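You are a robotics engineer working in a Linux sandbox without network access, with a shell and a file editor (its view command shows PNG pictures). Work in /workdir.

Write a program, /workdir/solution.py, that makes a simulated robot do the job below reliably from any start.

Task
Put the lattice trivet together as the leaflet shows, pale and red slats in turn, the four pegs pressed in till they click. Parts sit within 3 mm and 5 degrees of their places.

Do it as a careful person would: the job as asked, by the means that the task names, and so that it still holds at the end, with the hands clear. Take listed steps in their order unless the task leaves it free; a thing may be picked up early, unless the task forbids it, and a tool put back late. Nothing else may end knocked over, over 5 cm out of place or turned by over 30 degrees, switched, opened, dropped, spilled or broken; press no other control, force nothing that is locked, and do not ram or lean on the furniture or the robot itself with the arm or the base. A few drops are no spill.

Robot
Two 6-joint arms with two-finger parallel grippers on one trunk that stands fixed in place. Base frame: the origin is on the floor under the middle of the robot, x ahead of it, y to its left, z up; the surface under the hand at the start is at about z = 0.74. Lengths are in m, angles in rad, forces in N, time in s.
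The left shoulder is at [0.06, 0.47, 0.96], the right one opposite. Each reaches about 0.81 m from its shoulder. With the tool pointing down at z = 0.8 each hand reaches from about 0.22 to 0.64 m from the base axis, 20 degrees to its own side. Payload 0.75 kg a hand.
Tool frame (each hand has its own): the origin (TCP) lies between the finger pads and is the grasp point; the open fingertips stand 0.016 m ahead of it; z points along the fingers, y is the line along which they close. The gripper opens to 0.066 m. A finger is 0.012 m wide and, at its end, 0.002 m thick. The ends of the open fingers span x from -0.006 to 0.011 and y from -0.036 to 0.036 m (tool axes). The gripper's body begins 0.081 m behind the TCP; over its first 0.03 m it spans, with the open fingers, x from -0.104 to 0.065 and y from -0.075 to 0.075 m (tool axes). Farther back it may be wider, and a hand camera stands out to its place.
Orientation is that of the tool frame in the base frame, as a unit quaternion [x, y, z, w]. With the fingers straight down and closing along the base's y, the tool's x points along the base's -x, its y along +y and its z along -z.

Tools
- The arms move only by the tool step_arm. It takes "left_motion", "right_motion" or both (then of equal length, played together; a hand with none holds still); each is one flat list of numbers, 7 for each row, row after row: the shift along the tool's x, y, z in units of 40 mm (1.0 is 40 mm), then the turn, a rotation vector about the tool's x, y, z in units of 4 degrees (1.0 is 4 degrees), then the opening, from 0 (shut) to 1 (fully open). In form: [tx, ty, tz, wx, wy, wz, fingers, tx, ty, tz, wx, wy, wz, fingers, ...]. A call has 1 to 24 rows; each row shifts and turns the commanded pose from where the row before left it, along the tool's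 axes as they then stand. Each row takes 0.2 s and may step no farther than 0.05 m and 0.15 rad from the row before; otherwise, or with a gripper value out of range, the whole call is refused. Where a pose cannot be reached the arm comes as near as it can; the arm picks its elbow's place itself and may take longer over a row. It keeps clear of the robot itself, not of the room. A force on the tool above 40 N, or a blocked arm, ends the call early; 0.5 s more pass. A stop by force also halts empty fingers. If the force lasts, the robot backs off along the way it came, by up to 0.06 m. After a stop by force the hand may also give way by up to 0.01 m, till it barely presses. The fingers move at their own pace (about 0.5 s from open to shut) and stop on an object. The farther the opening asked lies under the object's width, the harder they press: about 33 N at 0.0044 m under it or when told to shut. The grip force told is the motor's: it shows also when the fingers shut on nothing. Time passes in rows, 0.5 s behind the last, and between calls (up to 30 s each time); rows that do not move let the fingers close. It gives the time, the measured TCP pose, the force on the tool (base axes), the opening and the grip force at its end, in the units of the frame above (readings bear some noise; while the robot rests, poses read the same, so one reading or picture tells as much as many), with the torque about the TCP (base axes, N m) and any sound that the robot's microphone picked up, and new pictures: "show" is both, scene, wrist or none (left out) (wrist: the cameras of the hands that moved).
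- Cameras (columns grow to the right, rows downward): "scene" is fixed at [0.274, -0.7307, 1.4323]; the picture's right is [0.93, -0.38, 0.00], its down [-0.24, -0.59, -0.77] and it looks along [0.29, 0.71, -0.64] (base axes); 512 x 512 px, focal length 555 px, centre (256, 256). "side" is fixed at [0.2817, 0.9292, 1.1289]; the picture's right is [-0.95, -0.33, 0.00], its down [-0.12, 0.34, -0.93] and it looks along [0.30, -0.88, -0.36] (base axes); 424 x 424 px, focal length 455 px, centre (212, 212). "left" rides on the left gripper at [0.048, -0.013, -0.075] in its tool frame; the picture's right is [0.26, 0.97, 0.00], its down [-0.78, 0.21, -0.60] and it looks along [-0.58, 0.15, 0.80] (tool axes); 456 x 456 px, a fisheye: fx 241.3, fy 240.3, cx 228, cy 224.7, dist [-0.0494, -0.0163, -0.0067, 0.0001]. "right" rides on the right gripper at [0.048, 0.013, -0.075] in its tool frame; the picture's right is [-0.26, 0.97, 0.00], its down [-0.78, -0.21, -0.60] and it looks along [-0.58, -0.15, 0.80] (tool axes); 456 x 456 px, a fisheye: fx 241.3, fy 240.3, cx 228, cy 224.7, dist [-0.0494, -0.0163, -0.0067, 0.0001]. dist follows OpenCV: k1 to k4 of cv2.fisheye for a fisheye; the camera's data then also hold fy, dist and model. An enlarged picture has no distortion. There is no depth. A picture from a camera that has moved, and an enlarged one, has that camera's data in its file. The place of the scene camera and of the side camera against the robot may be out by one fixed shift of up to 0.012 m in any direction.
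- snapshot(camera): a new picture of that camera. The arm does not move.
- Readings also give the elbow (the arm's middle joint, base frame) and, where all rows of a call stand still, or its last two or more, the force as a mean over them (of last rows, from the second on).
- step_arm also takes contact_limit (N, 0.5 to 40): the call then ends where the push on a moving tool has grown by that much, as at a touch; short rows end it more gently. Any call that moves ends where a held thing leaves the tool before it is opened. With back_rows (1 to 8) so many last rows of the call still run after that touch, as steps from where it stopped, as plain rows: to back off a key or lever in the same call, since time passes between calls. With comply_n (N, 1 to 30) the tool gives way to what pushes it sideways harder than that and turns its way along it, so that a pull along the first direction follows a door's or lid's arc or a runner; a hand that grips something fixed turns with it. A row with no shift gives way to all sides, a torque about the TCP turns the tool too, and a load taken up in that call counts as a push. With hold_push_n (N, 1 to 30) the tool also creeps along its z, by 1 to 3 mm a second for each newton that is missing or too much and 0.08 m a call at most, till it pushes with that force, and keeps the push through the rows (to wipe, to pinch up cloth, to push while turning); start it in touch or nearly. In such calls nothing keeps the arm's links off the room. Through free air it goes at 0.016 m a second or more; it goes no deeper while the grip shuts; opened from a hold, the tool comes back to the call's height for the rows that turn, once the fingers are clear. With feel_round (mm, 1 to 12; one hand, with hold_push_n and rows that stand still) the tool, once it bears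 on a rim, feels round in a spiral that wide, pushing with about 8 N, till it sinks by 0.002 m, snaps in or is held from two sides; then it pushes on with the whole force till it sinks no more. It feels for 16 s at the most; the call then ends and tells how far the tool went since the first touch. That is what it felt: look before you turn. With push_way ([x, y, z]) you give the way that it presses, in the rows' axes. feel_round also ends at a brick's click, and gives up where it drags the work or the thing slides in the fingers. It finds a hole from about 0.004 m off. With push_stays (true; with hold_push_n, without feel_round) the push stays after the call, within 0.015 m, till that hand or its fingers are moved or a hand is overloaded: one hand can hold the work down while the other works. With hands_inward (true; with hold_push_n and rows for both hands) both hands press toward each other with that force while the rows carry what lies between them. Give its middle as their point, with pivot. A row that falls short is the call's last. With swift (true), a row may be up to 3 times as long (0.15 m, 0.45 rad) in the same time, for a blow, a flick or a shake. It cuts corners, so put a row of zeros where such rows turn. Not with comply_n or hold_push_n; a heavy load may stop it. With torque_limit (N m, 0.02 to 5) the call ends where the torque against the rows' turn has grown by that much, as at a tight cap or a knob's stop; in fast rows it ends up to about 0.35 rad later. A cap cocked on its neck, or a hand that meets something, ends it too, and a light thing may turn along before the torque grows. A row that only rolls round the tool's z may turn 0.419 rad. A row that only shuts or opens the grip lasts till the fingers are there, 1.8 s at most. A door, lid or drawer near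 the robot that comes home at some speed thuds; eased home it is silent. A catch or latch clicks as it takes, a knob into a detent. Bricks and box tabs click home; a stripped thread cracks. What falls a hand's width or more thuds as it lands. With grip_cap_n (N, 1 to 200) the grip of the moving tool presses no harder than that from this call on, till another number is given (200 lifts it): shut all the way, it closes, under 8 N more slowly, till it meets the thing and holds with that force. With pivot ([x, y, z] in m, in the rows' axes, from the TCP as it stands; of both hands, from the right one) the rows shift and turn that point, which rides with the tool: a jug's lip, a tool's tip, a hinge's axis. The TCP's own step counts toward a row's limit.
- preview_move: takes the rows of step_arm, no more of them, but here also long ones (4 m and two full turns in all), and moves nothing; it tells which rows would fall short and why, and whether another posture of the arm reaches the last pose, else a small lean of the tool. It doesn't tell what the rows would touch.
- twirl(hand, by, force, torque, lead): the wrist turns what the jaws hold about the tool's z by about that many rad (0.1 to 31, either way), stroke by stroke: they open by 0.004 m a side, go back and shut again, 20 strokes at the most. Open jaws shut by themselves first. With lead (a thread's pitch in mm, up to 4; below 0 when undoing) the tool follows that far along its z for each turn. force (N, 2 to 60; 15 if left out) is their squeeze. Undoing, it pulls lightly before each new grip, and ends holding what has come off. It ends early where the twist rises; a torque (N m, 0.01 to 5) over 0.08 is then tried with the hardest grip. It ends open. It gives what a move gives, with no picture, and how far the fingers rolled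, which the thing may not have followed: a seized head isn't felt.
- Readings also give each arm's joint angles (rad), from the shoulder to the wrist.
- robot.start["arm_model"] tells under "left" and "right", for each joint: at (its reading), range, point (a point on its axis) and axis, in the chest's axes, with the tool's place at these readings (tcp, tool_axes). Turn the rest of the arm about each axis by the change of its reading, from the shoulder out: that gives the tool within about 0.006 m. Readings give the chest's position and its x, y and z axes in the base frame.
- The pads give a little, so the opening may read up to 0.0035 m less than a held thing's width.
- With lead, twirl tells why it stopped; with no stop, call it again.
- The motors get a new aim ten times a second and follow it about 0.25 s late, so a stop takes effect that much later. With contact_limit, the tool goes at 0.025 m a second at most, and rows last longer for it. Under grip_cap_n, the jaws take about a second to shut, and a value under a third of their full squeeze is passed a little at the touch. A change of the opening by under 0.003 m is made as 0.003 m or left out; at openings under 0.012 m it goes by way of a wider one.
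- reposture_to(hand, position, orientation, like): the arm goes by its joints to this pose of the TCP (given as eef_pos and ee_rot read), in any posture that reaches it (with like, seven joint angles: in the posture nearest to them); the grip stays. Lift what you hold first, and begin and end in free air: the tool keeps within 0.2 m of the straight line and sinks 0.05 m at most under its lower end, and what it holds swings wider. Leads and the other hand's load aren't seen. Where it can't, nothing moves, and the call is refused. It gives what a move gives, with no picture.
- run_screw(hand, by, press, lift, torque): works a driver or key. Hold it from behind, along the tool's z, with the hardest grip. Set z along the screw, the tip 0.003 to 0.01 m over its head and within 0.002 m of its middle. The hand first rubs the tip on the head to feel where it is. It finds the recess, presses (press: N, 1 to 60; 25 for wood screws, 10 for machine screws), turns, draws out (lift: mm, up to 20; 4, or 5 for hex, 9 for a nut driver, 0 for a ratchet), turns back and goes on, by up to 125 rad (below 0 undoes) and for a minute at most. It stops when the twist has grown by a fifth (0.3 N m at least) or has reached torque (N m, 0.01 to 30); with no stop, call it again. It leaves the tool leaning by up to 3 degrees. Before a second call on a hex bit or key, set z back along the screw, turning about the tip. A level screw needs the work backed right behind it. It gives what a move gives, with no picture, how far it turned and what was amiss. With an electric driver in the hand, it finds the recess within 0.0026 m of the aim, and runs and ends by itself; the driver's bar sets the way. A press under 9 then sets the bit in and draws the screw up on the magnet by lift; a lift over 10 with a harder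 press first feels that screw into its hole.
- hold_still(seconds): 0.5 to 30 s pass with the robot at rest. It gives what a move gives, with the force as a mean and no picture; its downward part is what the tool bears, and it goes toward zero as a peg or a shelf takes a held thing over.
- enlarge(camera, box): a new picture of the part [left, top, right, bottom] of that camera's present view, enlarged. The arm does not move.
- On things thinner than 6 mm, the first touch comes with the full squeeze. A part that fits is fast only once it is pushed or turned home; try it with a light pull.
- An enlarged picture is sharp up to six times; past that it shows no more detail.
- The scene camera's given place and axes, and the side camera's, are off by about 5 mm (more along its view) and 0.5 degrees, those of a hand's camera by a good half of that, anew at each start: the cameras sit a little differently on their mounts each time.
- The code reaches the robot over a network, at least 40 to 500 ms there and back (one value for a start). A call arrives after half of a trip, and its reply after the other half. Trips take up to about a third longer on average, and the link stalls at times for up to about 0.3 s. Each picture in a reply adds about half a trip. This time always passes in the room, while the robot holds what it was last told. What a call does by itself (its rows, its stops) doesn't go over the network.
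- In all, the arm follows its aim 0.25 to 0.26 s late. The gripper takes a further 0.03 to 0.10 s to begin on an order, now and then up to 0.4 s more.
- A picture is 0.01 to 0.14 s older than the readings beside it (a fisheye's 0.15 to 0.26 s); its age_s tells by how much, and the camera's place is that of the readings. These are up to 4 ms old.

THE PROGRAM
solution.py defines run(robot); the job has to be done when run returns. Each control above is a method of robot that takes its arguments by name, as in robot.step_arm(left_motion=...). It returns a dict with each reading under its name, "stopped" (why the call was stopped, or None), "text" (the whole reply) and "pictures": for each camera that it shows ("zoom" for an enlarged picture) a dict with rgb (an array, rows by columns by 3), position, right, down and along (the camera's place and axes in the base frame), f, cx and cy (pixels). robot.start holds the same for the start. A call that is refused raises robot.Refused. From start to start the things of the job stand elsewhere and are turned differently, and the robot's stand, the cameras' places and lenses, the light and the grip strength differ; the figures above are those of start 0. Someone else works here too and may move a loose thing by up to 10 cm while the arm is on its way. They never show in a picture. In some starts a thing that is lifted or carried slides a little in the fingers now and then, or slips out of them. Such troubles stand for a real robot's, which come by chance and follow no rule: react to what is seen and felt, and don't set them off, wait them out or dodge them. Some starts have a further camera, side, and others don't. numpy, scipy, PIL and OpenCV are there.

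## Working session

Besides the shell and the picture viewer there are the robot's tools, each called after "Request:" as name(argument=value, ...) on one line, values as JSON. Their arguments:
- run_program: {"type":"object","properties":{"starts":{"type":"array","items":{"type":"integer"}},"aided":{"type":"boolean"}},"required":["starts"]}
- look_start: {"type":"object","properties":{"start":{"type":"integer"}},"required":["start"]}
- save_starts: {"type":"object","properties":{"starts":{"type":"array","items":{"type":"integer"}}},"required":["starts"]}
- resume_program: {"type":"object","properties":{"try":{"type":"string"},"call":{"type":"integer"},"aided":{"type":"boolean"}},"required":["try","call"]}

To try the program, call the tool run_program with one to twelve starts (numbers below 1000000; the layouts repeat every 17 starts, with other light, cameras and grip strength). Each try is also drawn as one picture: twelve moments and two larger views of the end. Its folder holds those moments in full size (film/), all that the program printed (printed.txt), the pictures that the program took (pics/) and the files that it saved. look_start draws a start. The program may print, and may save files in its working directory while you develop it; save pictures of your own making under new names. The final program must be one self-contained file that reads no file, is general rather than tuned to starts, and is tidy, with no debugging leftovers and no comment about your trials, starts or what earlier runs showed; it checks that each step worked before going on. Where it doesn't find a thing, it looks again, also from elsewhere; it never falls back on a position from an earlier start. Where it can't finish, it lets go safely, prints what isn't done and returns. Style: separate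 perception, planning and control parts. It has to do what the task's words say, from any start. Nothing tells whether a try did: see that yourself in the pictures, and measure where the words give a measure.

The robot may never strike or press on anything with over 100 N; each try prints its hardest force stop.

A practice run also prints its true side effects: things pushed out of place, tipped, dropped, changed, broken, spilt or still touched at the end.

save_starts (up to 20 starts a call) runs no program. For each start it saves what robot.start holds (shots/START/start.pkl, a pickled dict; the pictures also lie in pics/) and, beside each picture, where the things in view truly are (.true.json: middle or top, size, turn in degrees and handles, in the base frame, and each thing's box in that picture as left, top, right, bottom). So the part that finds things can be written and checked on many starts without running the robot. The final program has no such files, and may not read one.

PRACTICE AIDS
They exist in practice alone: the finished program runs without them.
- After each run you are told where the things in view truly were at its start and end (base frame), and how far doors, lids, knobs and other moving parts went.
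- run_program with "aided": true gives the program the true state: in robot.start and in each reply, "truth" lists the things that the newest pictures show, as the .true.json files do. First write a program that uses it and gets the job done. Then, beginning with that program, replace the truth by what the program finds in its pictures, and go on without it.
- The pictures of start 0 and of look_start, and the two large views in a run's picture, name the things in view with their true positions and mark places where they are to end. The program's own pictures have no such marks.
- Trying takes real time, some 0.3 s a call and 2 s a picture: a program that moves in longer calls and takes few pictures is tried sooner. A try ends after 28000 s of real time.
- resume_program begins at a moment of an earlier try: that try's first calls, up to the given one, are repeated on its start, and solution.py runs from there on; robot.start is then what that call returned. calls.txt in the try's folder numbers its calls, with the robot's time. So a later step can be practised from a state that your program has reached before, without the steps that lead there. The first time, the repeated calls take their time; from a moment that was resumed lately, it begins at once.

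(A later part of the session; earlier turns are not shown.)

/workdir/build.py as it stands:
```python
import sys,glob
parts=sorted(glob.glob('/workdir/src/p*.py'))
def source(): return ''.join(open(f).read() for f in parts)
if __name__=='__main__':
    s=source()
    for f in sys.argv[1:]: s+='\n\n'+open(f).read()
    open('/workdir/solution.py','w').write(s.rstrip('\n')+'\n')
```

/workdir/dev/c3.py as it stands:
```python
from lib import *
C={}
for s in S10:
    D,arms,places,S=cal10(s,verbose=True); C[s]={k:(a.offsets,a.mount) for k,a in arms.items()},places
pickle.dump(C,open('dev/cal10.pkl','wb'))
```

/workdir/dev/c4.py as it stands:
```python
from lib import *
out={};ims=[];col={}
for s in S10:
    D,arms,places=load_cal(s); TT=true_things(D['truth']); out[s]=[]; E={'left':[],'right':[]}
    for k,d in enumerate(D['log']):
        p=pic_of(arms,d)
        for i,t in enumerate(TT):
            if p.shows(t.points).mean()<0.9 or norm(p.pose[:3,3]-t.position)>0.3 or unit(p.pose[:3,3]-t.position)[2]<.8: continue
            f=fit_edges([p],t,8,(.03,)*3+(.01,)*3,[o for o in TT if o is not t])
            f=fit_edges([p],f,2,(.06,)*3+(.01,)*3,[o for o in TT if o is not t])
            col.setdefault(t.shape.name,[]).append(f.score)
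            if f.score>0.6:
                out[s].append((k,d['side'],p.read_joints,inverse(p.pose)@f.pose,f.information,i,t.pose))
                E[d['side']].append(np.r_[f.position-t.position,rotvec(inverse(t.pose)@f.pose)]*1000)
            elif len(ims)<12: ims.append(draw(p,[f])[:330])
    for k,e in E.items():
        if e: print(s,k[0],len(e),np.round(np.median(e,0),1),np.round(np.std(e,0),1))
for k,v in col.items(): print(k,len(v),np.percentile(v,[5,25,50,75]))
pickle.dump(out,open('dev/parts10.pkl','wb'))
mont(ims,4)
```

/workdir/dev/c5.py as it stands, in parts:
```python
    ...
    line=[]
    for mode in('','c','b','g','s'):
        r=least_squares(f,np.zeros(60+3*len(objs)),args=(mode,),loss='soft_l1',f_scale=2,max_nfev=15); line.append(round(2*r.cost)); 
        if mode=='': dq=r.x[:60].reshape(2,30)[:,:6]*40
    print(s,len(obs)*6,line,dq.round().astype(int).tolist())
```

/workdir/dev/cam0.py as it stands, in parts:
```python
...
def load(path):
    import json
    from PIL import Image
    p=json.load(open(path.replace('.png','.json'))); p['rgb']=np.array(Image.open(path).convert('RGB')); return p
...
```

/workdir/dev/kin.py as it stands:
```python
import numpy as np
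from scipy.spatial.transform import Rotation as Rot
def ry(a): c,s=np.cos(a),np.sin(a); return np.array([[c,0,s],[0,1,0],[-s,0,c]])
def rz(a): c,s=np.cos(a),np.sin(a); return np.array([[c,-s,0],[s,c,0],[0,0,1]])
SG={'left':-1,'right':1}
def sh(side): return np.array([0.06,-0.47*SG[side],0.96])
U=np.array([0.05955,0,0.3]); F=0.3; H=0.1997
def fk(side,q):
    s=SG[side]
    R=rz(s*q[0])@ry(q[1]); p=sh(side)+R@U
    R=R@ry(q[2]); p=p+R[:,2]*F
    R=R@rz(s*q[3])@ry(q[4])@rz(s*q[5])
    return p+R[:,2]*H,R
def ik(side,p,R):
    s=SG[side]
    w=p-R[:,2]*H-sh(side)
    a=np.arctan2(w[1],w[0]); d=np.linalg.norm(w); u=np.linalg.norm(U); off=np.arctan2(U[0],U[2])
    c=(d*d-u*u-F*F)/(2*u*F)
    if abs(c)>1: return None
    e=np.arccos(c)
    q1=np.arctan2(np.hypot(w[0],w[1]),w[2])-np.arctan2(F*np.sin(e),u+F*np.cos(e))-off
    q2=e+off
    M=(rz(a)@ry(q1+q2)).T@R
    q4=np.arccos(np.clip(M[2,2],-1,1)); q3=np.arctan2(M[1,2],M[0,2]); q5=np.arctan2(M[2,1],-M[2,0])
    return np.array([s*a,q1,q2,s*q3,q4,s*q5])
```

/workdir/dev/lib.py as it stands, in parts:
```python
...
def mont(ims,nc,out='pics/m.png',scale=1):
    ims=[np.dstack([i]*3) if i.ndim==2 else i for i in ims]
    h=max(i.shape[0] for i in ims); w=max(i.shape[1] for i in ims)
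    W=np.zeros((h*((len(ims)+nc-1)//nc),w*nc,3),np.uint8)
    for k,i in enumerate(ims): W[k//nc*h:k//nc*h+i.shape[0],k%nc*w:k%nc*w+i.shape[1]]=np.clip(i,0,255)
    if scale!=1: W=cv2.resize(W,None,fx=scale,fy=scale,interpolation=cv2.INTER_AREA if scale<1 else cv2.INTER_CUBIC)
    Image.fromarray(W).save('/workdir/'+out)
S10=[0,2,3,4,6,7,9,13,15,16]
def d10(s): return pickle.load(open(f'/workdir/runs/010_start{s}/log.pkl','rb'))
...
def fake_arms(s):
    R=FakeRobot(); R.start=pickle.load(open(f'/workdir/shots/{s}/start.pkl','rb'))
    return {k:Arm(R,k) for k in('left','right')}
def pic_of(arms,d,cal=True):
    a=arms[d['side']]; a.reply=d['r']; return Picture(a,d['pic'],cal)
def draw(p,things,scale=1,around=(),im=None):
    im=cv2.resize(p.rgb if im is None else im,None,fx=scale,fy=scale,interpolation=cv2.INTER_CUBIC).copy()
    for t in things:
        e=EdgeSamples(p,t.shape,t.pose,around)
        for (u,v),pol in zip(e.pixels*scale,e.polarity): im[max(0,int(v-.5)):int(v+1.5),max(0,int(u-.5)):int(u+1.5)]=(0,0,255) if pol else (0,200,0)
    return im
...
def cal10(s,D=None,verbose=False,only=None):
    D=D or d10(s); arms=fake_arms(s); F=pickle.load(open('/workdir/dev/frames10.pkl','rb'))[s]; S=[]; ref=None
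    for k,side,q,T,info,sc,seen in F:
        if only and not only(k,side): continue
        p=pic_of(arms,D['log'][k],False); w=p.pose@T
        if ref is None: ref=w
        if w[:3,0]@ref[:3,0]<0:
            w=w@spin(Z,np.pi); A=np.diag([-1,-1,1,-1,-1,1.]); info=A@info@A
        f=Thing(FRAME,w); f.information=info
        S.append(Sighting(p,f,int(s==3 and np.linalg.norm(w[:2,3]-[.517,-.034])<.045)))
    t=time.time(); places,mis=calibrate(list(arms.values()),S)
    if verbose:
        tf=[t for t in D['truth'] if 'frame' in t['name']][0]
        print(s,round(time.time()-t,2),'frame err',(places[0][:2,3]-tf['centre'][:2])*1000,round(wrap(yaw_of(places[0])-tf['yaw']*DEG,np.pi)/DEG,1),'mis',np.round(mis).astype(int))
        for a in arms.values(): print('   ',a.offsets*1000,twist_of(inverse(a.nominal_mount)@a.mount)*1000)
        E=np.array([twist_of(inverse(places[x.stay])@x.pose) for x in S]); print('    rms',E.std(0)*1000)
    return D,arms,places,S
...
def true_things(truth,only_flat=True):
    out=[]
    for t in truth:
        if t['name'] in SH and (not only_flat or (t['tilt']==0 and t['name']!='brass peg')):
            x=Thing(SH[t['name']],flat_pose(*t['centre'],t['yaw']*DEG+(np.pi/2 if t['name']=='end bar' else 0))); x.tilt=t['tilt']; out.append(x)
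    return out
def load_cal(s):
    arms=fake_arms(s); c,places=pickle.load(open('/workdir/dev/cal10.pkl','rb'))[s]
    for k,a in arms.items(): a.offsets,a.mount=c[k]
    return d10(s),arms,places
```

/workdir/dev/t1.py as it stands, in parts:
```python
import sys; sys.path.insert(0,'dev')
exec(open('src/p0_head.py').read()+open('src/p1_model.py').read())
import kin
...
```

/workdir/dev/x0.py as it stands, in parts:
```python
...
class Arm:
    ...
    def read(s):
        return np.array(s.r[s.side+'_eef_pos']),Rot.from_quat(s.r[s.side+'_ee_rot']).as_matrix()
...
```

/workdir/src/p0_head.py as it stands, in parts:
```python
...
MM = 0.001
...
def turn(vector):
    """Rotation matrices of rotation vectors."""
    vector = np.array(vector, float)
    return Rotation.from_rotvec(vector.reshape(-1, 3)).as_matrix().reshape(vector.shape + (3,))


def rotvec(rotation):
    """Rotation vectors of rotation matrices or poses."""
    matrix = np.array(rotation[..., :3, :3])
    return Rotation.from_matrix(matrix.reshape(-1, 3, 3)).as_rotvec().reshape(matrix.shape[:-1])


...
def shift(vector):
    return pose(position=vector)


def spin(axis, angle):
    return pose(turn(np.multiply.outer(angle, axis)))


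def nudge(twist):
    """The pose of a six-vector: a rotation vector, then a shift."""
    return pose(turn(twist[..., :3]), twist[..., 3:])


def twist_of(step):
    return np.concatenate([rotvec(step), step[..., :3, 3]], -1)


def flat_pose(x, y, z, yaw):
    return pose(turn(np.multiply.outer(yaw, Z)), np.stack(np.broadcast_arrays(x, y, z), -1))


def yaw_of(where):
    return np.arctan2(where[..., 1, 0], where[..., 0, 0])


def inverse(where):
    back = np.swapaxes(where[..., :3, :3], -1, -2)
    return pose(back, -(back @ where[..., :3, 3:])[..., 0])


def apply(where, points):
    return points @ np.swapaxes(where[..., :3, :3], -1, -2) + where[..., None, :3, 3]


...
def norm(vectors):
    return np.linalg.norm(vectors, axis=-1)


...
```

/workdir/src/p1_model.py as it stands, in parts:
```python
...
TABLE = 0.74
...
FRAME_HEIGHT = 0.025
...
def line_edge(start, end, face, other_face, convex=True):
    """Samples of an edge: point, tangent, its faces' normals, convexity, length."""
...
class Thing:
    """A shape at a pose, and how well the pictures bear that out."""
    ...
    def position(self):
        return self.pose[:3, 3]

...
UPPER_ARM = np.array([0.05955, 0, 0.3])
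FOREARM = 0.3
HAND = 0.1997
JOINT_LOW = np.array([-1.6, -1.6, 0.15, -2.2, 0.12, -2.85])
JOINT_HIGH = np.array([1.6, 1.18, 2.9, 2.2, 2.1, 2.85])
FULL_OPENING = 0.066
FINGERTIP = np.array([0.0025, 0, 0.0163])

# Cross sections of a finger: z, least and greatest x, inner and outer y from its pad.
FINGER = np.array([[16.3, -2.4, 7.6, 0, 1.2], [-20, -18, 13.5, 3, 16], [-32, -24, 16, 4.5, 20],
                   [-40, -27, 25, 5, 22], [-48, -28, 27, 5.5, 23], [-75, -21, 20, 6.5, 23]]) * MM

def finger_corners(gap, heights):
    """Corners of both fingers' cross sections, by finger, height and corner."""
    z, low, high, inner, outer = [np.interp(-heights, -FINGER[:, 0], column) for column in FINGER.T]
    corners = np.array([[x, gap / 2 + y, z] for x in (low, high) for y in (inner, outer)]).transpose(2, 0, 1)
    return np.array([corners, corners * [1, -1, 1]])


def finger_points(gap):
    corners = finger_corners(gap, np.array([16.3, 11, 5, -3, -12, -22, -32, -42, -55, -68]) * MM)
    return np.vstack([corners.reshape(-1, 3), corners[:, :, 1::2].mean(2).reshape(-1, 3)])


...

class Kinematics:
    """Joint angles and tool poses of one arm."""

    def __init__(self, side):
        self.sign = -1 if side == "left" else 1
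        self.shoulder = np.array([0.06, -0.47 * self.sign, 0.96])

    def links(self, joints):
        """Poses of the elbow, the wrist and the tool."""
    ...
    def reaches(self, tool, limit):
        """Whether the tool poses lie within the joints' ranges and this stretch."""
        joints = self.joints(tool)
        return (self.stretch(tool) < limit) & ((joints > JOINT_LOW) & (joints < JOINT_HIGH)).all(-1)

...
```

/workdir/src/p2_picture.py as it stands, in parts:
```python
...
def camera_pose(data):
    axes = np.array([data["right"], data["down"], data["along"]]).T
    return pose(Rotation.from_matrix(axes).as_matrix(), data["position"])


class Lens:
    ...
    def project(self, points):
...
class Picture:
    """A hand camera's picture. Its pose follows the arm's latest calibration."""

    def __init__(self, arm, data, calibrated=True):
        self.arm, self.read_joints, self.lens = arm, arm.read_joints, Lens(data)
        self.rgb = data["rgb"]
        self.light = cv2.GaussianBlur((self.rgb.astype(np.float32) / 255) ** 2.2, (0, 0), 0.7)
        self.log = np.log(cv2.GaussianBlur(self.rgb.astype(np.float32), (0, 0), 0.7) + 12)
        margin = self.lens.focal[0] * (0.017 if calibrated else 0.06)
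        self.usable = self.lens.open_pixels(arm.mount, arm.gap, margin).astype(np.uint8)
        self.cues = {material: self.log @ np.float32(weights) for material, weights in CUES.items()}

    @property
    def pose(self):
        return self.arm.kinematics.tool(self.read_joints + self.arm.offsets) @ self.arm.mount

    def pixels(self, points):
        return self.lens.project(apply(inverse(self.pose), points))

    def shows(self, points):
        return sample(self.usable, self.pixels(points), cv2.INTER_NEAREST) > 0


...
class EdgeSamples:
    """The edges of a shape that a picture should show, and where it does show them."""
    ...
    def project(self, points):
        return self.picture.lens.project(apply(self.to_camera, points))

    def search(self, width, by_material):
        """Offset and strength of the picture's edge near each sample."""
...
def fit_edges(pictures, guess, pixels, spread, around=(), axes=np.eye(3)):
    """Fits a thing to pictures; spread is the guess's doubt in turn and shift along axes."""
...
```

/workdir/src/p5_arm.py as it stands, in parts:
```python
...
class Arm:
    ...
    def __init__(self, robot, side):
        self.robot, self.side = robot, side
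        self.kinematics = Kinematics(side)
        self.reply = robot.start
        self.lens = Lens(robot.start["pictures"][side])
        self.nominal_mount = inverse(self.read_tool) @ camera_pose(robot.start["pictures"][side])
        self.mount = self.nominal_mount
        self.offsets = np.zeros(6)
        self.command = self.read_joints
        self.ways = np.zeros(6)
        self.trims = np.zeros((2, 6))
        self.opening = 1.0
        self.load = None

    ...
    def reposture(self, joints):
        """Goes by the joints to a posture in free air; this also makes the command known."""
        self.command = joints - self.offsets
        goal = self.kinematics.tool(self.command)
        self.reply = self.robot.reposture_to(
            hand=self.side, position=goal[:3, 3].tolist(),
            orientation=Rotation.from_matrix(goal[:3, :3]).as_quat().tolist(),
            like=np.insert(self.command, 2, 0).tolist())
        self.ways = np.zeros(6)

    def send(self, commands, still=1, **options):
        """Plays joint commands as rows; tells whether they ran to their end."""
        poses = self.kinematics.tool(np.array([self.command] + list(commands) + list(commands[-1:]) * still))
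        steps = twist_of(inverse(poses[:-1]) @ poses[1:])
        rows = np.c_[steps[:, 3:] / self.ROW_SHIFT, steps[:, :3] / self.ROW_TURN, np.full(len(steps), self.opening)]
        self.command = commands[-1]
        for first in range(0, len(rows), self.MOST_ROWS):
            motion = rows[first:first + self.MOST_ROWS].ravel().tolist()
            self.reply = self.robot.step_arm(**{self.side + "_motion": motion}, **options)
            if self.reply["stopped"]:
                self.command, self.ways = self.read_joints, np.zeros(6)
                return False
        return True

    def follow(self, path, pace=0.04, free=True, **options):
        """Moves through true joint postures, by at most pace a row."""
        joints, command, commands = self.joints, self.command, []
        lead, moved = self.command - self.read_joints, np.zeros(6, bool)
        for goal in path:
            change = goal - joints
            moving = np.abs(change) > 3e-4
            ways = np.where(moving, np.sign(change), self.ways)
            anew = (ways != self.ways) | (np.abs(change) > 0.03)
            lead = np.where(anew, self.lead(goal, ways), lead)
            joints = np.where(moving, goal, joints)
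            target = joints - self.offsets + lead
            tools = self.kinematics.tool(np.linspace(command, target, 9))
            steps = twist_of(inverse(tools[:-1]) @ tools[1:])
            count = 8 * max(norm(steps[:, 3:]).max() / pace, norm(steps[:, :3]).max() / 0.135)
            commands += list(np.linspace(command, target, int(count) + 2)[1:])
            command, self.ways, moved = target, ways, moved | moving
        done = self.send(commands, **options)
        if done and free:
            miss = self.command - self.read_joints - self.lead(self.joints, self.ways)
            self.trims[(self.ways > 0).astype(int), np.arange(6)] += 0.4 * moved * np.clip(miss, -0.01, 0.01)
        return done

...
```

```bash
cd /workdir; python3 - <<'E'
s=open('dev/c5.py').read()
s=s.replace("for mode in('','c','b','g','s'):","for mode in('s','sc','sg'):").replace("if mode=='': dq=r.x[:60].reshape(2,30)[:,:6]*40","if mode=='s': dq=r.x[:60].reshape(2,30)[:,[0,1,2,3,4,5,24,25,26,27,28,29]]*[40,40,40,40,40,40,5,5,5,3,3,3]")
open('dev/c6.py','w').write(s)
E
python3 dev/c6.py; python3 - <<'E'
import pickle
for s in (0,2,4):
    d=pickle.load(open(f'/workdir/shots/{s}/start.pkl','rb')); print(d['chest position'],d['chest axes']); m=d['arm_model']['left']; print(str(m)[:900] if s else '')
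E
```

```text
0 198 [178, 171, 167] [[-6, -1, 1, 7, 17, -34, 0, 0, 0, 3, -1, 0], [6, 0, -5, -26, -15, -7, 0, 5, 0, -4, 1, 0]]
2 222 [91, 89, 81] [[-37, -4, -2, 121, -28, 33, -7, 3, 1, -6, 5, -1], [0, 3, -8, 1, 35, -43, -1, 3, 0, 5, 0, 1]]
4 174 [55, 51, 50] [[-3, 7, 2, 8, 42, -23, 1, -8, 0, 8, 0, 0], [6, -1, -10, -24, 30, 9, 2, 7, 0, 2, 1, -1]]
6 180 [38, 37, 37] [[7, -2, 0, -21, 23, -17, 2, 0, 0, 4, -1, -1], [-2, 3, -5, 7, 25, -33, 0, 0, 0, 3, 0, 0]]
7 162 [44, 41, 39] [[2, -2, -5, -1, 10, -11, -2, 1, 0, 0, 0, -2], [6, 6, 3, -24, -37, -36, 0, -5, 0, -7, 1, 2]]
9 174 [72, 66, 66] [[20, 4, 1, -65, 5, -5, 2, -5, 0, 1, -3, -2], [-16, 7, -2, 56, 17, -19, 1, -1, 0, 4, -3, 3]]
13 192 [56, 52, 53] [[5, -2, 0, -14, 1, 28, 0, 1, 0, 0, 0, 0], [20, 2, -6, -63, 21, 40, -3, 3, 0, 2, 2, 1]]
15 198 [64, 60, 61] [[4, -3, 6, -9, 1, -37, -1, -1, 0, 1, 0, -1], [-25, 1, 1, 83, -3, -29, -2, -3, 0, 0, -4, 1]]
16 114 [41, 38, 37] [[-14, -2, 5, 42, -8, 22, 1, -3, 0, -1, 1, 0], [3, 7, 10, -7, 18, -13, -2, -8, 0, 6, 0, 2]]
[-0.0, -0.0, 0.9599] [[1.0, 0.0004, 0.0], [-0.0004, 1.0, 0.0], [0.0, 0.0, 1.0]]

[-0.0001, 0.0002, 0.9599] [[1.0, 0.0004, 0.0], [-0.0004, 1.0, 0.0], [0.0, 0.0, 1.0]]
{'at': [0.4763, -0.03159, 0.0, 1.52838, 0.0, 1.6544, 0.47438], 'range': [[-3.05433, 3.05433], [-1.81514, 1.22173], [0.0, 0.0], [0.03491, 3.10669], [-3.05433, 3.05433], [-1.8326, 2.19911], [-3.05433, 3.05433]], 'point': [[0.06, 0.47, -0.048], [0.06, 0.47, 0.0], [0.06, 0.47, 0.0], [0.1045, 0.447, 0.3017], [0.2817, 0.3556, 0.3165], [0.3704, 0.3099, 0.3239], [0.3695, 0.3103, 0.2192]], 'axis': [[0.0, 0.0, -1.0], [0.4585, 0.8887, 0.0], [0.0, 0.0, 0.0], [0.4585, 0.8887, 0.0], [-0.8863, 0.4573, -0.0739], [0.4585, 0.8887, -0.0001], [0.0086, -0.0043, 1.0]], 'slides': [False, False, False, False, False, False, False], 'tcp':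 [0.3687, 0.3107, 0.1242], 'tool_axes': [[-1.0, 0.0012, 0.0078], [0.0012, 1.0, 0.0043], [-0.0078, 0.0043, -1.0]]}
[-0.0, -0.0001, 0.9601] [[1.0, 0.0004, 0.0], [-0.0004, 1.0, 0.0], [0.0, 0.0, 1.0]]
{'at': [0.49637, 0.16336, 0.0, 1.43431, 0.00209, 1.55631, 0.49463], 'range': [[-3.05433, 3.05433], [-1.81514, 1.22173], [0.0, 0.0], [0.03491, 3.10669], [-3.05433, 3.05433], [-1.8326, 2.19911], [-3.05433, 3.05433]], 'point': [[0.06, 0.47, -0.048], [0.06, 0.47, 0.0], [0.06, 0.47, 0.0], [0.1546, 0.4188, 0.2863], [0.3304, 0.3236, 0.2809], [0.4183, 0.2759, 0.2782], [0.417, 0.2764, 0.1735]], 'axis': [[0.0, 0.0, -1.0], [0.4763, 0.8793, 0.0], [0.0, 0.0, 0.0], [0.4763, 0.8793, 0.0], [-0.879, 0.4761, 0.0269], [0.4762, 0.8793, -0.002], [0.012, -0.0042, 0.9999]], 'slides': [False, False, False, False, False, False, False], 'tcp': [0.4159, 0.2768, 0.0785], 'tool_axes': [[-0.9999, 0.0009, 0.0112], [0.001, 1.0, 0.0042], [-0.0112, 0.0042, -0.9999]]}
```

```bash
cd /workdir; python3 - <<'E'
import re
p='src/p1_model.py'; s=open(p).read()
a=s.index('class Kinematics:')
s=s[:a]+'''class Fingertips(Shape):
    """The outlines of both fingertips at a gap, as their hand's camera sees them."""

    RIDGES = np.array([[[7.4, 1.0, 16.3], [12.0, 13.0, -10]], [[7.4, 0, 16.3], [-2.3, 0, 16.3]],
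                       [[-2.3, 0, 16.3], [-13.5, 2.5, -10]]]) * MM

    def __init__(self, gap):
        ridges = [(ridge + Y * gap / 2) * [1, way, 1] for way in (1, -1) for ridge in self.RIDGES]
        edges = [line_edge(*np.linspace(a, b, 3)[i:i + 2], X, -X) for a, b in ridges for i in (0, 1)]
        super().__init__("fingertips", "dark", [[[0, 0, -1], [MM, MM, -0.9]]], edges)
        self.corners = [np.vstack(ridges[:3]), np.vstack(ridges[3:])]

    def covers(self, eye, points):
        def flat(places):
            return np.float32((places - eye)[:, :2] / (places - eye)[:, 2:])
        hulls = [cv2.convexHull(flat(corners)) for corners in self.corners]
        return np.array([any(cv2.pointPolygonTest(hull, spot.tolist(), False) > 0 for hull in hulls)
                         for spot in flat(points)])


class Kinematics:
    """Joint readings and tool poses of one arm, with corrections of its joints, base and hand."""

    def __init__(self, side, corrections=np.zeros(18)):
        self.sign = -1 if side == "left" else 1
        self.shoulder = np.array([0.06, -0.47 * self.sign, 0.96])
        self.offsets = corrections[:6]
        self.base = shift(self.shoulder) @ nudge(corrections[6:12])
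        self.hand = shift(HAND * Z) @ nudge(corrections[12:])

    def links(self, joints):
        """Poses of the elbow, the wrist and the tool."""
        q = np.moveaxis(joints + self.offsets, -1, 0)
        elbow = self.base @ spin(Z, self.sign * q[0]) @ spin(Y, q[1]) @ shift(UPPER_ARM)
        wrist = elbow @ spin(Y, q[2]) @ shift(FOREARM * Z)
        return elbow, wrist, wrist @ spin(Z, self.sign * q[3]) @ spin(Y, q[4]) @ spin(Z, self.sign * q[5]) @ self.hand

    def tool(self, joints):
        return self.links(joints)[2]

    def joints(self, tool):
        wrist = inverse(self.base) @ tool @ inverse(self.hand)
        x, y, z = np.moveaxis(wrist[..., :3, 3], -1, 0)
        upper, skew = norm(UPPER_ARM), np.arctan2(UPPER_ARM[0], UPPER_ARM[2])
        bend = np.arccos(np.clip((x * x + y * y + z * z - upper ** 2 - FOREARM ** 2) / (2 * upper * FOREARM), -1, 1))
        waist = np.arctan2(y, x)
        shoulder = (np.arctan2(np.hypot(x, y), z) - skew
                    - np.arctan2(FOREARM * np.sin(bend), upper + FOREARM * np.cos(bend)))
        rest = inverse(spin(Z, waist) @ spin(Y, shoulder + bend + skew)) @ wrist
        return np.stack([self.sign * waist, shoulder, bend + skew,
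                         self.sign * np.arctan2(rest[..., 1, 2], rest[..., 0, 2]),
                         np.arccos(np.clip(rest[..., 2, 2], -1, 1)),
                         self.sign * np.arctan2(rest[..., 2, 1], -rest[..., 2, 0])], -1) - self.offsets

    def stretch(self, tool):
        """Distance from the shoulder to the wrist."""
        return norm((tool @ inverse(self.hand))[..., :3, 3] - self.base[:3, 3])

    def reaches(self, tool, limit):
        """Whether tool poses lie within this stretch and the joints' ranges."""
        near = self.stretch(tool) < limit
        joints = self.joints(tool[near])
        near[near] = ((joints > JOINT_LOW) & (joints < JOINT_HIGH)).all(-1)
        return near

    def shoulder_load(self, joints):
        """Torque of the arm's weight at the shoulder."""
        elbow, wrist, tool = [norm(link[..., :2, 3] - self.shoulder[:2]) for link in self.links(joints)]
        return 8.8 * elbow + 7.0 * wrist + 3.8 * tool


'''
open(p,'w').write(s)

p='src/p5_arm.py'; s=open(p).read()
s=s.replace("self.kinematics = Kinematics(side)","self.nominal = self.kinematics = Kinematics(side)")
s=s.replace('''        self.nominal_mount = inverse(self.read_tool) @ camera_pose(robot.start["pictures"][side])
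        self.mount = self.nominal_mount
        self.offsets = np.zeros(6)
''','''        self.mount = inverse(self.read_tool) @ camera_pose(robot.start["pictures"][side])
''')
s=s.replace('''    @property
    def read_joints(self):
        return self.kinematics.joints(self.read_tool)

    @property
    def joints(self):
        return self.read_joints + self.offsets
''','''    @property
    def joints(self):
        return self.nominal.joints(self.read_tool)
''')
s=s.replace("read_joints","joints").replace("joints - self.offsets","joints")
s=s.replace("goal = self.kinematics.tool(self.command)","goal = self.nominal.tool(self.command)").replace("poses = self.kinematics.tool(","poses = self.nominal.tool(").replace("tools = self.kinematics.tool(np.linspace","tools = self.nominal.tool(np.linspace")
open(p,'w').write(s)

p='src/p2_picture.py'; s=open(p).read()
s=s.replace("self.read_joints + self.arm.offsets","self.joints").replace("read_joints","joints")
open(p,'w').write(s)
E
cat > src/p3_calib.py <<'E'
# =============================================================================
# Perception: calibrating the arms
# =============================================================================

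def locate_camera(arm, pictures):
    """The camera's pose in the tool frame, from the open fingertips in its pictures."""
    blend = Picture(arm, dict(pictures[0].data, rgb=np.median([picture.rgb for picture in pictures], 0)))
    blend.usable[:] = 1
    lever = inverse(shift(arm.mount[:3, 3]))
    shape = Fingertips(arm.gap).moved(lever)
    tips = fit_edges([blend], Thing(shape, arm.tool @ inverse(lever)), 9, (0.002,) * 3 + (0.004,) * 3)
    return inverse(tips.pose @ lever) @ blend.pose if tips.score > 0.6 else arm.mount


class Sighting:
    """The frame as one picture showed it, while it stood at its stay'th place."""

    JOINT_DOUBT = 0.001

    def __init__(self, picture, frame, stay):
        self.arm, self.joints, self.stay = picture.arm, picture.joints, stay
        self.in_camera = inverse(picture.pose) @ frame.pose
        tools = self.arm.kinematics.tool(self.joints + self.JOINT_DOUBT * np.eye(6))
        swings = twist_of(inverse(frame.pose) @ tools @ self.arm.mount @ self.in_camera)
        covariance = 2 * np.linalg.inv(frame.information + np.eye(6)) + swings.T @ swings + 2e-8 * np.eye(6)
        self.weight = np.linalg.cholesky(np.linalg.inv(covariance)).T

    @property
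    def pose(self):
        return self.arm.kinematics.tool(self.joints) @ self.arm.mount @ self.in_camera


def calibrate(arms, sightings):
    """Corrects the arms' kinematics; gives the frame's places and each sighting's misfit."""
    doubt = np.array([15, 8, 8, 50, 30, 30, 4, 5, 4, 4, 2, 1.5, 4, 4, 4, 1, 1, 1.5]) * 1e-3
    stays = sorted({sighting.stay for sighting in sightings})
    stay_of = np.array([stays.index(sighting.stay) for sighting in sightings])
    arm_of = np.array([arms.index(sighting.arm) for sighting in sightings])
    joints, in_camera, weights = [np.array([getattr(sighting, name) for sighting in sightings])
                                  for name in ("joints", "in_camera", "weight")]

    def unpack(values):
        models = [Kinematics(arm.side, part * doubt) for arm, part in zip(arms, values[:36].reshape(2, 18))]
        x, y, yaw = values[36:].reshape(-1, 3).T
        return models, flat_pose(x, y, TABLE + FRAME_HEIGHT, yaw)

    def misfits(values):
        models, places = unpack(values)
        cameras = np.zeros((len(sightings), 4, 4))
        for i, arm in enumerate(arms):
            cameras[arm_of == i] = models[i].tool(joints[arm_of == i]) @ arm.mount
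        return (weights @ twist_of(inverse(places[stay_of]) @ cameras @ in_camera)[..., None])[..., 0]

    def residuals(values, trust):
        return np.r_[(misfits(values) * trust[:, None]).ravel(), values[:36]]

    lasts = {sighting.stay: sighting.pose for sighting in sightings}
    values = np.r_[np.zeros(36), np.ravel([[*lasts[stay][:2, 3], yaw_of(lasts[stay])] for stay in stays])]
    trust = np.ones(len(sightings))
    for limit in (30, 10, 5, 4):
        values = least_squares(residuals, values, args=(trust,), loss="soft_l1", f_scale=2, x_scale="jac",
                               max_nfev=8).x
        trust = 1 / (1 + (norm(misfits(values)) / limit) ** 4)
    models, places = unpack(values)
    for arm, model in zip(arms, models):
        arm.kinematics = model
    return dict(zip(stays, places)), norm(misfits(values))


E
python3 - <<'E'
p='/workdir/src/p2_picture.py'; s=open(p).read()
s=s.replace('self.rgb = data["rgb"]','self.data, self.rgb = data, data["rgb"]')
open(p,'w').write(s)
p='/workdir/src/p1_model.py'; s=open(p).read()
s=s.replace('''    """The outlines of both fingertips at a gap, as their hand's camera sees them."""''','''    """The outlines of both fingertips at a gap, about the place of the camera that sees them."""''')
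s=s.replace('''    def __init__(self, gap):
        ridges = [(ridge + Y * gap / 2) * [1, way, 1] for''','''    def __init__(self, gap, camera):
        ridges = [(ridge + Y * gap / 2) * [1, way, 1] - camera for''')
open(p,'w').write(s)
p='/workdir/src/p3_calib.py'; s=open(p).read()
s=s.replace('''    lever = inverse(shift(arm.mount[:3, 3]))
    shape = Fingertips(arm.gap).moved(lever)
    tips = fit_edges([blend], Thing(shape, arm.tool @ inverse(lever)), 9, (0.002,) * 3 + (0.004,) * 3)
    return inverse(tips.pose @ lever) @ blend.pose if tips.score > 0.6 else arm.mount
''','''    camera = arm.mount[:3, 3]
    guess = Thing(Fingertips(arm.gap, camera), arm.tool @ shift(camera))
    tips = fit_edges([blend], guess, 9, (0.002,) * 3 + (0.004,) * 3)
    return shift(camera) @ inverse(tips.pose) @ blend.pose if tips.score > 0.6 else arm.mount
''')
open(p,'w').write(s)
E
cat > dev/c7.py <<'E'
from lib import *
log=[x for x in pickle.load(open('runs/004_start0/log.pkl','rb')) if x['tag']=='fingers']
arms=fake_arms(0); a=arms['left']
Rh=np.array([[0.2555,0.9668,0.0012],[-0.7756,0.2057,-0.5968],[-0.5772,0.1516,0.8024]]).T@turn(np.radians([.14,.03,.02])); th=np.array([48.12-.63,-12.71+2.07,-74.31+.67])/1000
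a.mount=pose(Rotation.from_matrix(Rh).as_matrix(),th)
Rg=Fingertips.RIDGES.copy()
def setR(x):
    Fingertips.RIDGES=np.array([[[x[0],x[3],x[2]],[x[4],x[5],-10]],[[x[0],x[8],x[2]],[x[1],x[8],x[2]]],[[x[1],x[8],x[2]],[x[6],x[7],-10]]])*MM
x=np.array([7.4,-2.3,16.3,1,12,13,-13.5,2.5,0]); x0=x.copy()
for w in(3,2,1.5,1.2,1.2):
    setR(x); obs=[]
    for d in log[3:]:
        p=pic_of(arms,d); p.usable[:]=1; e=EdgeSamples(p,Fingertips(a.gap,np.zeros(3)),a.tool,()); o,st=e.search(w,w>1.5)
        obs.append((p,a.gap,e.pixels+o[:,None]*e.normals,e.normals,len(e.points),e.to_camera))
    def pts(g):
        r=[(ridge+Y*g/2)*[1,way,1] for way in(1,-1) for ridge in Fingertips.RIDGES]
        return np.vstack([line_edge(*np.linspace(u,v,3)[i:i+2],X,-X) for u,v in r for i in(0,1)])[:,:3]
    def f(x):
        setR(x); return np.concatenate([((p.lens.project(apply(T,pts(g)))-t)*n).sum(1) for p,g,t,n,_,T in obs]+[(x-x0)/5])
    r=least_squares(f,x,loss='soft_l1',f_scale=.3); x=r.x; print(x,r.fun.std(),np.abs(r.fun).max())
setR(x)
ims=[];M=[]
for s in S10:
    D=d10(s); arms=fake_arms(s)
    for k,a in arms.items():
        ps=[pic_of(arms,d,False) for d in D['log'] if d['side']==k][:9]
        m=locate_camera(a,ps); M.append(np.r_[rotvec(inverse(a.mount)@m),m[:3,3]-a.mount[:3,3]]*1000); print(s,k,M[-1],m[:3,3]*1000)
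        a.mount=m; b=Picture(a,dict(ps[0].data,rgb=np.median([p.rgb for p in ps],0).astype(np.uint8))); b.usable[:]=1
        ims.append(draw(b,[Thing(Fingertips(a.gap,np.zeros(3)),a.tool)],2)[280:600,160:760])
print(np.mean(M[::2],0),np.mean(M[1::2],0),np.std(M,0)); mont(ims[:6],2)
E
python3 dev/c7.py
```

```text
[  7.01  -2.1   15.44   2.57  11.85  14.56 -11.55   2.45  -0.14] 0.4888179026402528 3.9683008426170074
[  6.99  -2.04  15.33   2.83  11.96  14.33 -11.38   2.41  -0.16] 0.39366613189723687 3.084382240466212
[  7.18  -2.34  15.69   2.69  12.33  13.98 -11.47   2.16  -0.32] 0.4010873605440559 3.2036324045286726
[  7.21  -2.43  15.8    2.65  12.35  14.04 -11.5    2.12  -0.35] 0.33997726372316867 2.661608036486995
[  7.24  -2.47  15.82   2.6   12.37  14.08 -11.51   2.11  -0.36] 0.3434780418767457 2.6829679709449983
0 left [-0.04  0.02 -0.03 -0.47  1.75  0.5 ] [ 47.55 -10.8  -73.89]
0 right [ 0.06  0.15  0.46 -4.72  3.19  3.98] [ 43.65  15.44 -70.96]
2 left [ 0.09  0.03 -0.57  0.31  0.06 -0.45] [ 48.46 -12.44 -74.91]
2 right [ 0.14 -0.11  0.52  0.31 -2.75  3.23] [ 48.18  10.8  -71.78]
3 left [ 0.2   0.1  -0.93  1.78 -0.71  0.13] [ 50.11 -13.41 -74.29]
3 right [-0.12  0.16 -0.9   1.75  2.02 -3.29] [ 49.7   14.26 -78.24]
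4 left [-0.16 -0.09  0.78 -1.89  1.77  1.05] [ 46.66 -10.93 -73.52]
4 right [ 0.01 -0.01  0.19 -0.78 -0.9   0.78] [ 47.44  12.29 -74.25]
6 left [-0.08 -0.05  0.65  0.07  1.26  0.94] [ 48.09 -11.69 -73.27]
6 right [-0.25  0.2  -1.39 -2.29  0.17 -0.27] [ 46.44  12.91 -75.31]
7 left [-0.22 -0.3   1.29 -3.1  -3.35 -1.18] [ 45.22 -16.15 -75.49]
7 right [-0.09 -0.08  0.11 -1.75 -2.42 -1.4 ] [ 46.92  10.47 -76.51]
9 left [-0.15 -0.2   0.84 -1.9  -1.19  2.77] [ 46.62 -14.19 -71.5 ]
9 right [-0.11  0.09 -0.96  1.72 -0.1   2.87] [ 50.55  13.4  -72.21]
13 left [-0.24 -0.23  1.32 -5.87  1.27  6.59] [ 41.95 -11.27 -67.71]
13 right [-0.06  0.08 -0.01  1.07  2.33 -5.13] [ 48.64  15.08 -79.68]
15 left [-0.1  -0.19  0.45 -4.18 -1.48  0.63] [ 43.97 -14.37 -73.68]
15 right [-0.02 -0.06  0.09 -2.05 -3.42  4.87] [ 46.22  10.02 -69.94]
16 left [-0.09 -0.14 -0.03 -2.42 -2.02 -0.01] [ 45.63 -14.88 -74.2 ]
16 right [ 0.05  0.04  0.47 -1.26  2.77 -0.19] [ 47.36  15.31 -75.13]
[-0.08 -0.11  0.38 -1.77 -0.26  1.1 ] [-0.04  0.05 -0.14 -0.8   0.09  0.55] [0.12 0.14 0.73 2.11 2.03 2.64]
```

```bash
cd /workdir; python3 - <<'E'
p='src/p1_model.py'; s=open(p).read()
a=s.index('    RIDGES = '); b=s.index('    def __init__(self, gap, camera)')
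s=s[:a]+'''    RIDGES = np.array([[[7.4, 2.6, 16], [12.4, 14.1, -10]], [[7.4, -0.3, 16], [-2.3, -0.3, 16]],
                       [[-2.3, -0.3, 16], [-11.5, 2.1, -10]]]) * MM

'''+s[b:]
a=s.index('FINGER = np'); b=s.index('def finger_corners')
s=s[:a]+'''FINGER = np.array([[16, -2.4, 7.4, 0, 2.6], [-20, -16, 14, 3, 18.5], [-32, -22, 16, 4.5, 22],
                   [-40, -26, 25, 5, 24], [-48, -28, 27, 5.5, 25], [-75, -21, 20, 6.5, 25]]) * MM


'''+s[b:]
s=s.replace("np.array([16.3, 11,","np.array([16, 11,").replace("FINGERTIP = np.array([0.0025, 0, 0.0163])","FINGERTIP = np.array([0.0025, 0, 0.016])")
open(p,'w').write(s)
p='src/p3_calib.py'; s=open(p).read()
s=s.replace("(0.002,) * 3 + (0.004,) * 3","(0.004,) * 6")
open(p,'w').write(s)
p='dev/lib.py'; s=open(p).read()
s=s.replace("p=pic_of(arms,D['log'][k],False); w=p.pose@T","p=pic_of(arms,D['log'][k],False); w=p.pose@T\n        if norm(w[:2,3]-[.5,0])>.2: continue")
s=s.replace("S=[]; ref=None\n","S=[]; ref=None\n    for k,a in arms.items(): a.mount=locate_camera(a,[pic_of(arms,d,False) for d in D['log'] if d['side']==k][:9])\n")
s=s.replace("print('   ',a.offsets*1000,twist_of(inverse(a.nominal_mount)@a.mount)*1000)","print('   ',np.r_[a.kinematics.offsets,twist_of(inverse(a.nominal.base)@a.kinematics.base),twist_of(inverse(a.nominal.hand)@a.kinematics.hand)].__mul__(1000).round(1))")
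s=s.replace("a.offsets,a.mount=c[k]","a.kinematics.__dict__; a.kinematics=Kinematics(k); a.kinematics.__dict__.update(c[k][0]); a.mount=c[k][1]")
s=s.replace("for x in S]); print('    rms'","for x,m in zip(S,mis) if m<6]); print('    rms'")
open(p,'w').write(s)
E
sed -i 's/(a.offsets,a.mount)/(a.kinematics.__dict__,a.mount)/' dev/c3.py; sed -i 's/p.read_joints/p.joints/; s/^mont(ims,4)/if ims: mont(ims,4)/; s/>0.3 or/>0.22 or/' dev/c4.py; python3 dev/c3.py | cut -c1-170; python3 dev/c4.py
```

```text
0 0.32 frame err [0.35 1.74] 0.4 mis [2 1 1 1 2 2 1 2 4 2 1 2 2 2 3 1 3 1]
    [ -9.4  -2.9   3.6   6.9  16.3 -33.    0.4   1.4   0.6   1.5  -0.8   0.4   2.7  -0.5   0.5   0.8   0.3  -0.2]
    [ 10.9  -0.   -3.3 -25.9 -15.5  -8.7   1.3   3.3   0.7  -1.5   0.8   0.4  -3.7  -2.4  -0.2   0.9   0.   -0.5]
    rms [5.12 4.88 2.08 0.35 0.37 0.74]
2 0.38 frame err [ 2.26 -9.44] -0.8 mis [6 1 1 2 1 1 2 2 2 1 1 1 1 1 1 1 1 2]
    [-25.9  -5.4  -3.9 122.5 -27.1  30.5  -3.5   4.8   1.4   0.5   1.7   0.3   1.7   1.   -0.5   0.7  -0.3  -0.4]
    [-15.   -1.3  -0.6   0.9  35.  -46.7   0.3   1.9  -1.   -0.5  -1.7  -0.    3.6   5.   -0.7   0.5  -0.   -1. ]
    rms [2.58 2.19 1.54 0.27 0.29 0.51]
3 0.38 frame err [ 3.45 -1.75] -0.0 mis [ 6  1  1 98  1  1  1  1  2  2  2  1  1  1  1]
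    [  6.5   0.8  -0.7  -5.7 -25.  -14.6   2.5  -4.   -0.5  -0.5   0.2  -0.6   3.2   1.8   0.3   0.6   0.5  -0.7]
    [ -0.6   0.9   5.2  -8.6 -12.3  23.6  -0.2  -4.8  -0.    0.5  -0.2   0.3   1.4  -1.1   0.4   0.9   0.   -0.5]
    rms [3.58 8.56 1.64 0.25 0.45 1.29]
4 0.38 frame err [-5.84  1.14] 0.2 mis [1 1 2 1 1 1 1 1 2 1 1 1 1 1 0 1 1]
    [ -5.9   4.6   2.5   8.6  42.3 -21.3   2.8  -6.8   0.4   1.1  -0.3   0.    3.9   2.1   0.4   0.8   0.3  -0.7]
    [  9.4  -2.5  -7.2 -22.8  29.6   9.1   2.2   5.4   0.6  -1.1   0.3  -1.2  -1.2   0.9   0.2   0.6   0.1  -0.5]
    rms [2.73 2.17 1.13 0.26 0.22 0.41]
6 0.31 frame err [-3.97  0.35] -0.4 mis [2 1 2 1 0 1 1 1 0 2 1 1 0 0 1 0 1 1]
    [  6.3  -1.9  -1.  -21.9  22.4 -16.2   1.6   1.1  -0.4  -0.5   0.    0.1   2.7  -0.4   0.3   0.9   0.1  -0.1]
    [ -0.7   1.1  -2.1   7.6  24.8 -28.4  -0.4  -1.6  -0.    0.5  -0.   -0.4   3.3  -1.1  -0.5   0.9   0.4  -0.5]
    rms [2.38 2.1  0.76 0.17 0.14 0.26]
7 0.36 frame err [3.63 0.88] -0.0 mis [14  1  1  1  1  1  1  1  2  1  2  1  1  0  2  1  1  1]
    [-2.8 -1.7 -5.4 -1.   8.8 -7.9  0.1  1.6  0.2  0.9 -0.6 -0.2  3.6 -1.1  0.1  0.7 -0.2 -0.3]
    [ 10.    1.4   6.2 -23.8 -36.8 -35.2  -0.1  -4.3   0.7  -0.9   0.6   0.6   5.4   0.3  -0.5   1.    0.4  -0.9]
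    rms [3.91 2.39 1.52 0.25 0.15 0.31]
9 0.31 frame err [-3.76  2.62] -0.6 mis [ 3  1  1  2  1  2  2  2  2 38  2  1  2  2  2  2  1]
    [ 21.4  -0.4  -0.  -66.3   4.8  -0.7   5.   -2.8  -1.3  -2.3   0.9  -0.7   1.8  -4.8   0.    0.7  -0.1  -0.1]
    [-13.3   2.1   2.7  57.6  18.1 -14.    0.2  -2.6  -0.9   2.3  -0.9   1.2  -1.3   1.   -0.2   0.7  -0.6  -1.3]
    rms [6.06 3.38 1.97 0.35 0.43 1.  ]
13 0.31 frame err [-1.12 -2.92] 0.1 mis [2 1 2 1 2 1 1 1 1 1 1 1 1 1 1 1 2]
    [  8.5  -0.7  -0.9 -14.1   1.3  33.2   0.4  -0.2  -0.6   0.4  -1.8   0.    3.2   0.   -0.5   0.6   0.4  -0.1]
    [ 14.6  -0.2  -3.6 -64.3  21.   37.4  -2.    3.5   0.9  -0.4   1.8   0.1  -2.5   5.6   0.6   1.1   0.4  -0.7]
    rms [2.85 2.19 1.05 0.35 0.62 0.84]
15 0.37 frame err [0.35 4.33] 0.5 mis [2 2 2 1 2 1 1 1 7 1 1 1 1 1 2 1 1]
    [ -1.   -2.1   2.6 -10.3   2.2 -35.2   0.4  -0.6   0.1  -1.2   1.3   0.1   2.7   5.2   0.5   0.3   0.2  -0.5]
    [-20.3  -0.6   3.2  81.7  -4.  -29.   -1.6  -3.1  -1.2   1.2  -1.3   1.7  -0.5  -1.5  -0.5   0.8   0.4  -0.1]
    rms [5.67 2.03 1.06 0.3  0.48 0.91]
16 0.4 frame err [-2.02 -4.  ] -0.2 mis [1 1 1 1 1 0 0 1 1 1 2 1 3 2 2 1 1]
    [-6.5 -0.3  4.3 41.9 -7.9 22.2  0.4 -4.3  0.5  0.1  0.3  0.4  4.5 -2.4 -0.4  1.  -0.1 -0.7]
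    [ -5.2   4.7  11.4  -6.6  18.3 -16.   -1.4  -8.2  -0.4  -0.1  -0.3   1.4   0.6   3.1  -0.3   0.8   0.3  -1. ]
    rms [2.54 2.41 1.38 0.31 0.25 0.31]
0 l 5 [-1.3  2.6  0.4  3.9 -0.4  3.7] [ 0.4  0.3  0.9 25.2  6.9  2.2]
0 r 6 [ 1.7  1.8 -0.8 19.9  0.4  6.6] [ 2.3  3.4  8.  32.5 17.   3.1]
2 l 8 [  5.2  -8.5   1.4  -4.4   0.2 -11. ] [ 0.8  0.7  0.5 15.9  2.7  6. ]
2 r 3 [ -2.8  -8.7  -1.1  10.8 -14.8 -13.8] [ 1.   0.7  0.5 23.3 15.6  2.4]
3 l 3 [ 4.5 -1.3  0.7 -7.1 -1.8 -3.9] [ 0.5  0.3  0.6 69.8  7.3  1.2]
3 r 5 [ 2.9 -1.7  0.7  5.4  5.8 -3.3] [ 0.3  0.5  0.8 25.1 21.2  4.9]
4 l 4 [-6.5  2.3  1.3  6.1  9.9  4.2] [0.1 0.3 1.  4.3 3.4 2.2]
4 r 5 [ -4.8   2.4  -2.  -31.3   6.2   3.3] [ 1.3  0.6  2.3 64.1 36.4  6.2]
6 l 4 [ -4.3   0.9  -0.3 -12.5  -5.8   0.1] [ 0.1  0.3  0.5 43.2  4.5  1.5]
6 r 6 [ -4.    0.5  -0.4 -12.4  12.2   0.8] [ 0.6  0.2  0.8 29.7 19.6  8.5]
7 l 2 [  2.5   2.    1.8 -30.7   1.9   6.3] [ 0.1  0.6  0.  49.3  3.   0.2]
7 r 2 [ 3.   2.   5.3 15.5 -3.8  8.3] [ 1.4  2.6  6.1 73.5  0.6  0.4]
9 l 5 [-2.1  4.3  1.2 21.6  0.6  1.8] [0.4 0.6 0.3 8.4 3.5 1.4]
9 r 2 [-3.2  3.1 -0.5 36.5 32.6  5.3] [ 0.6  0.2  1.4 39.4  6.3  2.2]
13 l 5 [-0.  -3.6  0.5 -9.   1.7 -2.9] [ 0.4  0.2  0.5 21.6  3.6  4.3]
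13 r 7 [-2.1 -2.8 -1.9 15.2 -6.9 -1.3] [ 1.4  0.4  1.6 60.3 38.5  8.4]
15 l 7 [-1.2  5.3  0.5 23.  -0.3  6.6] [ 0.1  0.2  0.8 11.8  3.9  0.8]
15 r 5 [ 0.4  4.7 -0.7 36.6 12.5  2.1] [ 1.1  0.8  3.  45.  56.7  7.9]
16 r 2 [ -5.5  -5.9  -0.5 -20.9  -7.1  -4.8] [ 0.4  0.7  0.  20.9  6.7  2.6]
runner 30 [0.85 0.91 0.94 0.97]
end bar 16 [0.75 0.93 0.95 0.96]
pale slat 26 [0.9  0.95 0.97 0.98]
red slat 14 [0.83 0.91 0.94 0.97]
```

```bash
cd /workdir; cat > dev/c8.py <<'E'
from lib import *
P10=pickle.load(open('dev/parts10.pkl','rb')); ims=[]
def crop(p,t,things,S=3,around=()):
    u,v=p.pixels(t.position[None])[0]; im=draw(p,things,S,around); im=np.pad(im,((400,400),(400,400),(0,0)))
    return im[int(v*S)+400-200:int(v*S)+400+200,int(u*S)+400-300:int(u*S)+400+300]
for s in S10:
    D,arms,places=load_cal(s); TT=true_things(D['truth'])
    for k,side,q,T,info,i,Tt in P10[s]:
        if side=='left': continue
        p=pic_of(arms,D['log'][k]); f=Thing(TT[i].shape,p.pose@T); e=np.r_[f.position-Tt[:3,3],rotvec(inverse(Tt)@f.pose)]*1000
        if abs(e[2])>3 or abs(e[4])>45: print(s,k,f.shape.name,e,np.sqrt(np.diag(np.linalg.inv(info)))*1000); ims.append(crop(p,f,[f]))
mont(ims[:9],3)
E
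python3 dev/c8.py
```

```text
0 32 end bar [-4.07 10.71 20.16  2.69 14.53 11.25] [14.94 11.58  2.09  0.44  0.09  0.47]
4 28 pale slat [-3.39  2.39 -4.07 -8.64 48.48 18.07] [13.1  25.39 11.77  0.32  0.78  1.77]
4 29 pale slat [ -1.98   3.3   -6.72 128.92  60.97   3.31] [15.17 38.01  2.92  0.61  0.18  2.48]
6 28 red slat [-3.14  0.46 -2.07 17.1  53.65 21.29] [10.59 32.21  6.24  0.44  0.24  1.23]
7 28 pale slat [  1.65   4.61  11.38 -57.99  -4.4    8.74] [ 7.42 47.17  2.2   1.39  0.09  2.16]
13 28 pale slat [ -0.05  -2.52  -5.18 -24.4   -6.91  -1.34] [11.73 27.71 12.04  0.32  0.52  1.29]
13 29 red slat [ -0.07  -2.77  -4.28 127.49 -85.44 -12.87] [353.45  66.08   3.47   0.94   4.53   2.15]
13 30 red slat [ -1.83  -1.77  -2.31  15.98  47.51 -21.23] [ 9.96 30.85 10.16  0.51  0.35  1.11]
15 31 red slat [  0.74   3.42  -0.54  49.66 -46.14  -6.46] [13.23 53.88  3.03  1.19  0.16  0.82]
15 31 red slat [  2.89   5.85  -7.97  78.88 125.76  14.72] [315.02  43.37   2.92   0.38   4.04   2.45]
```

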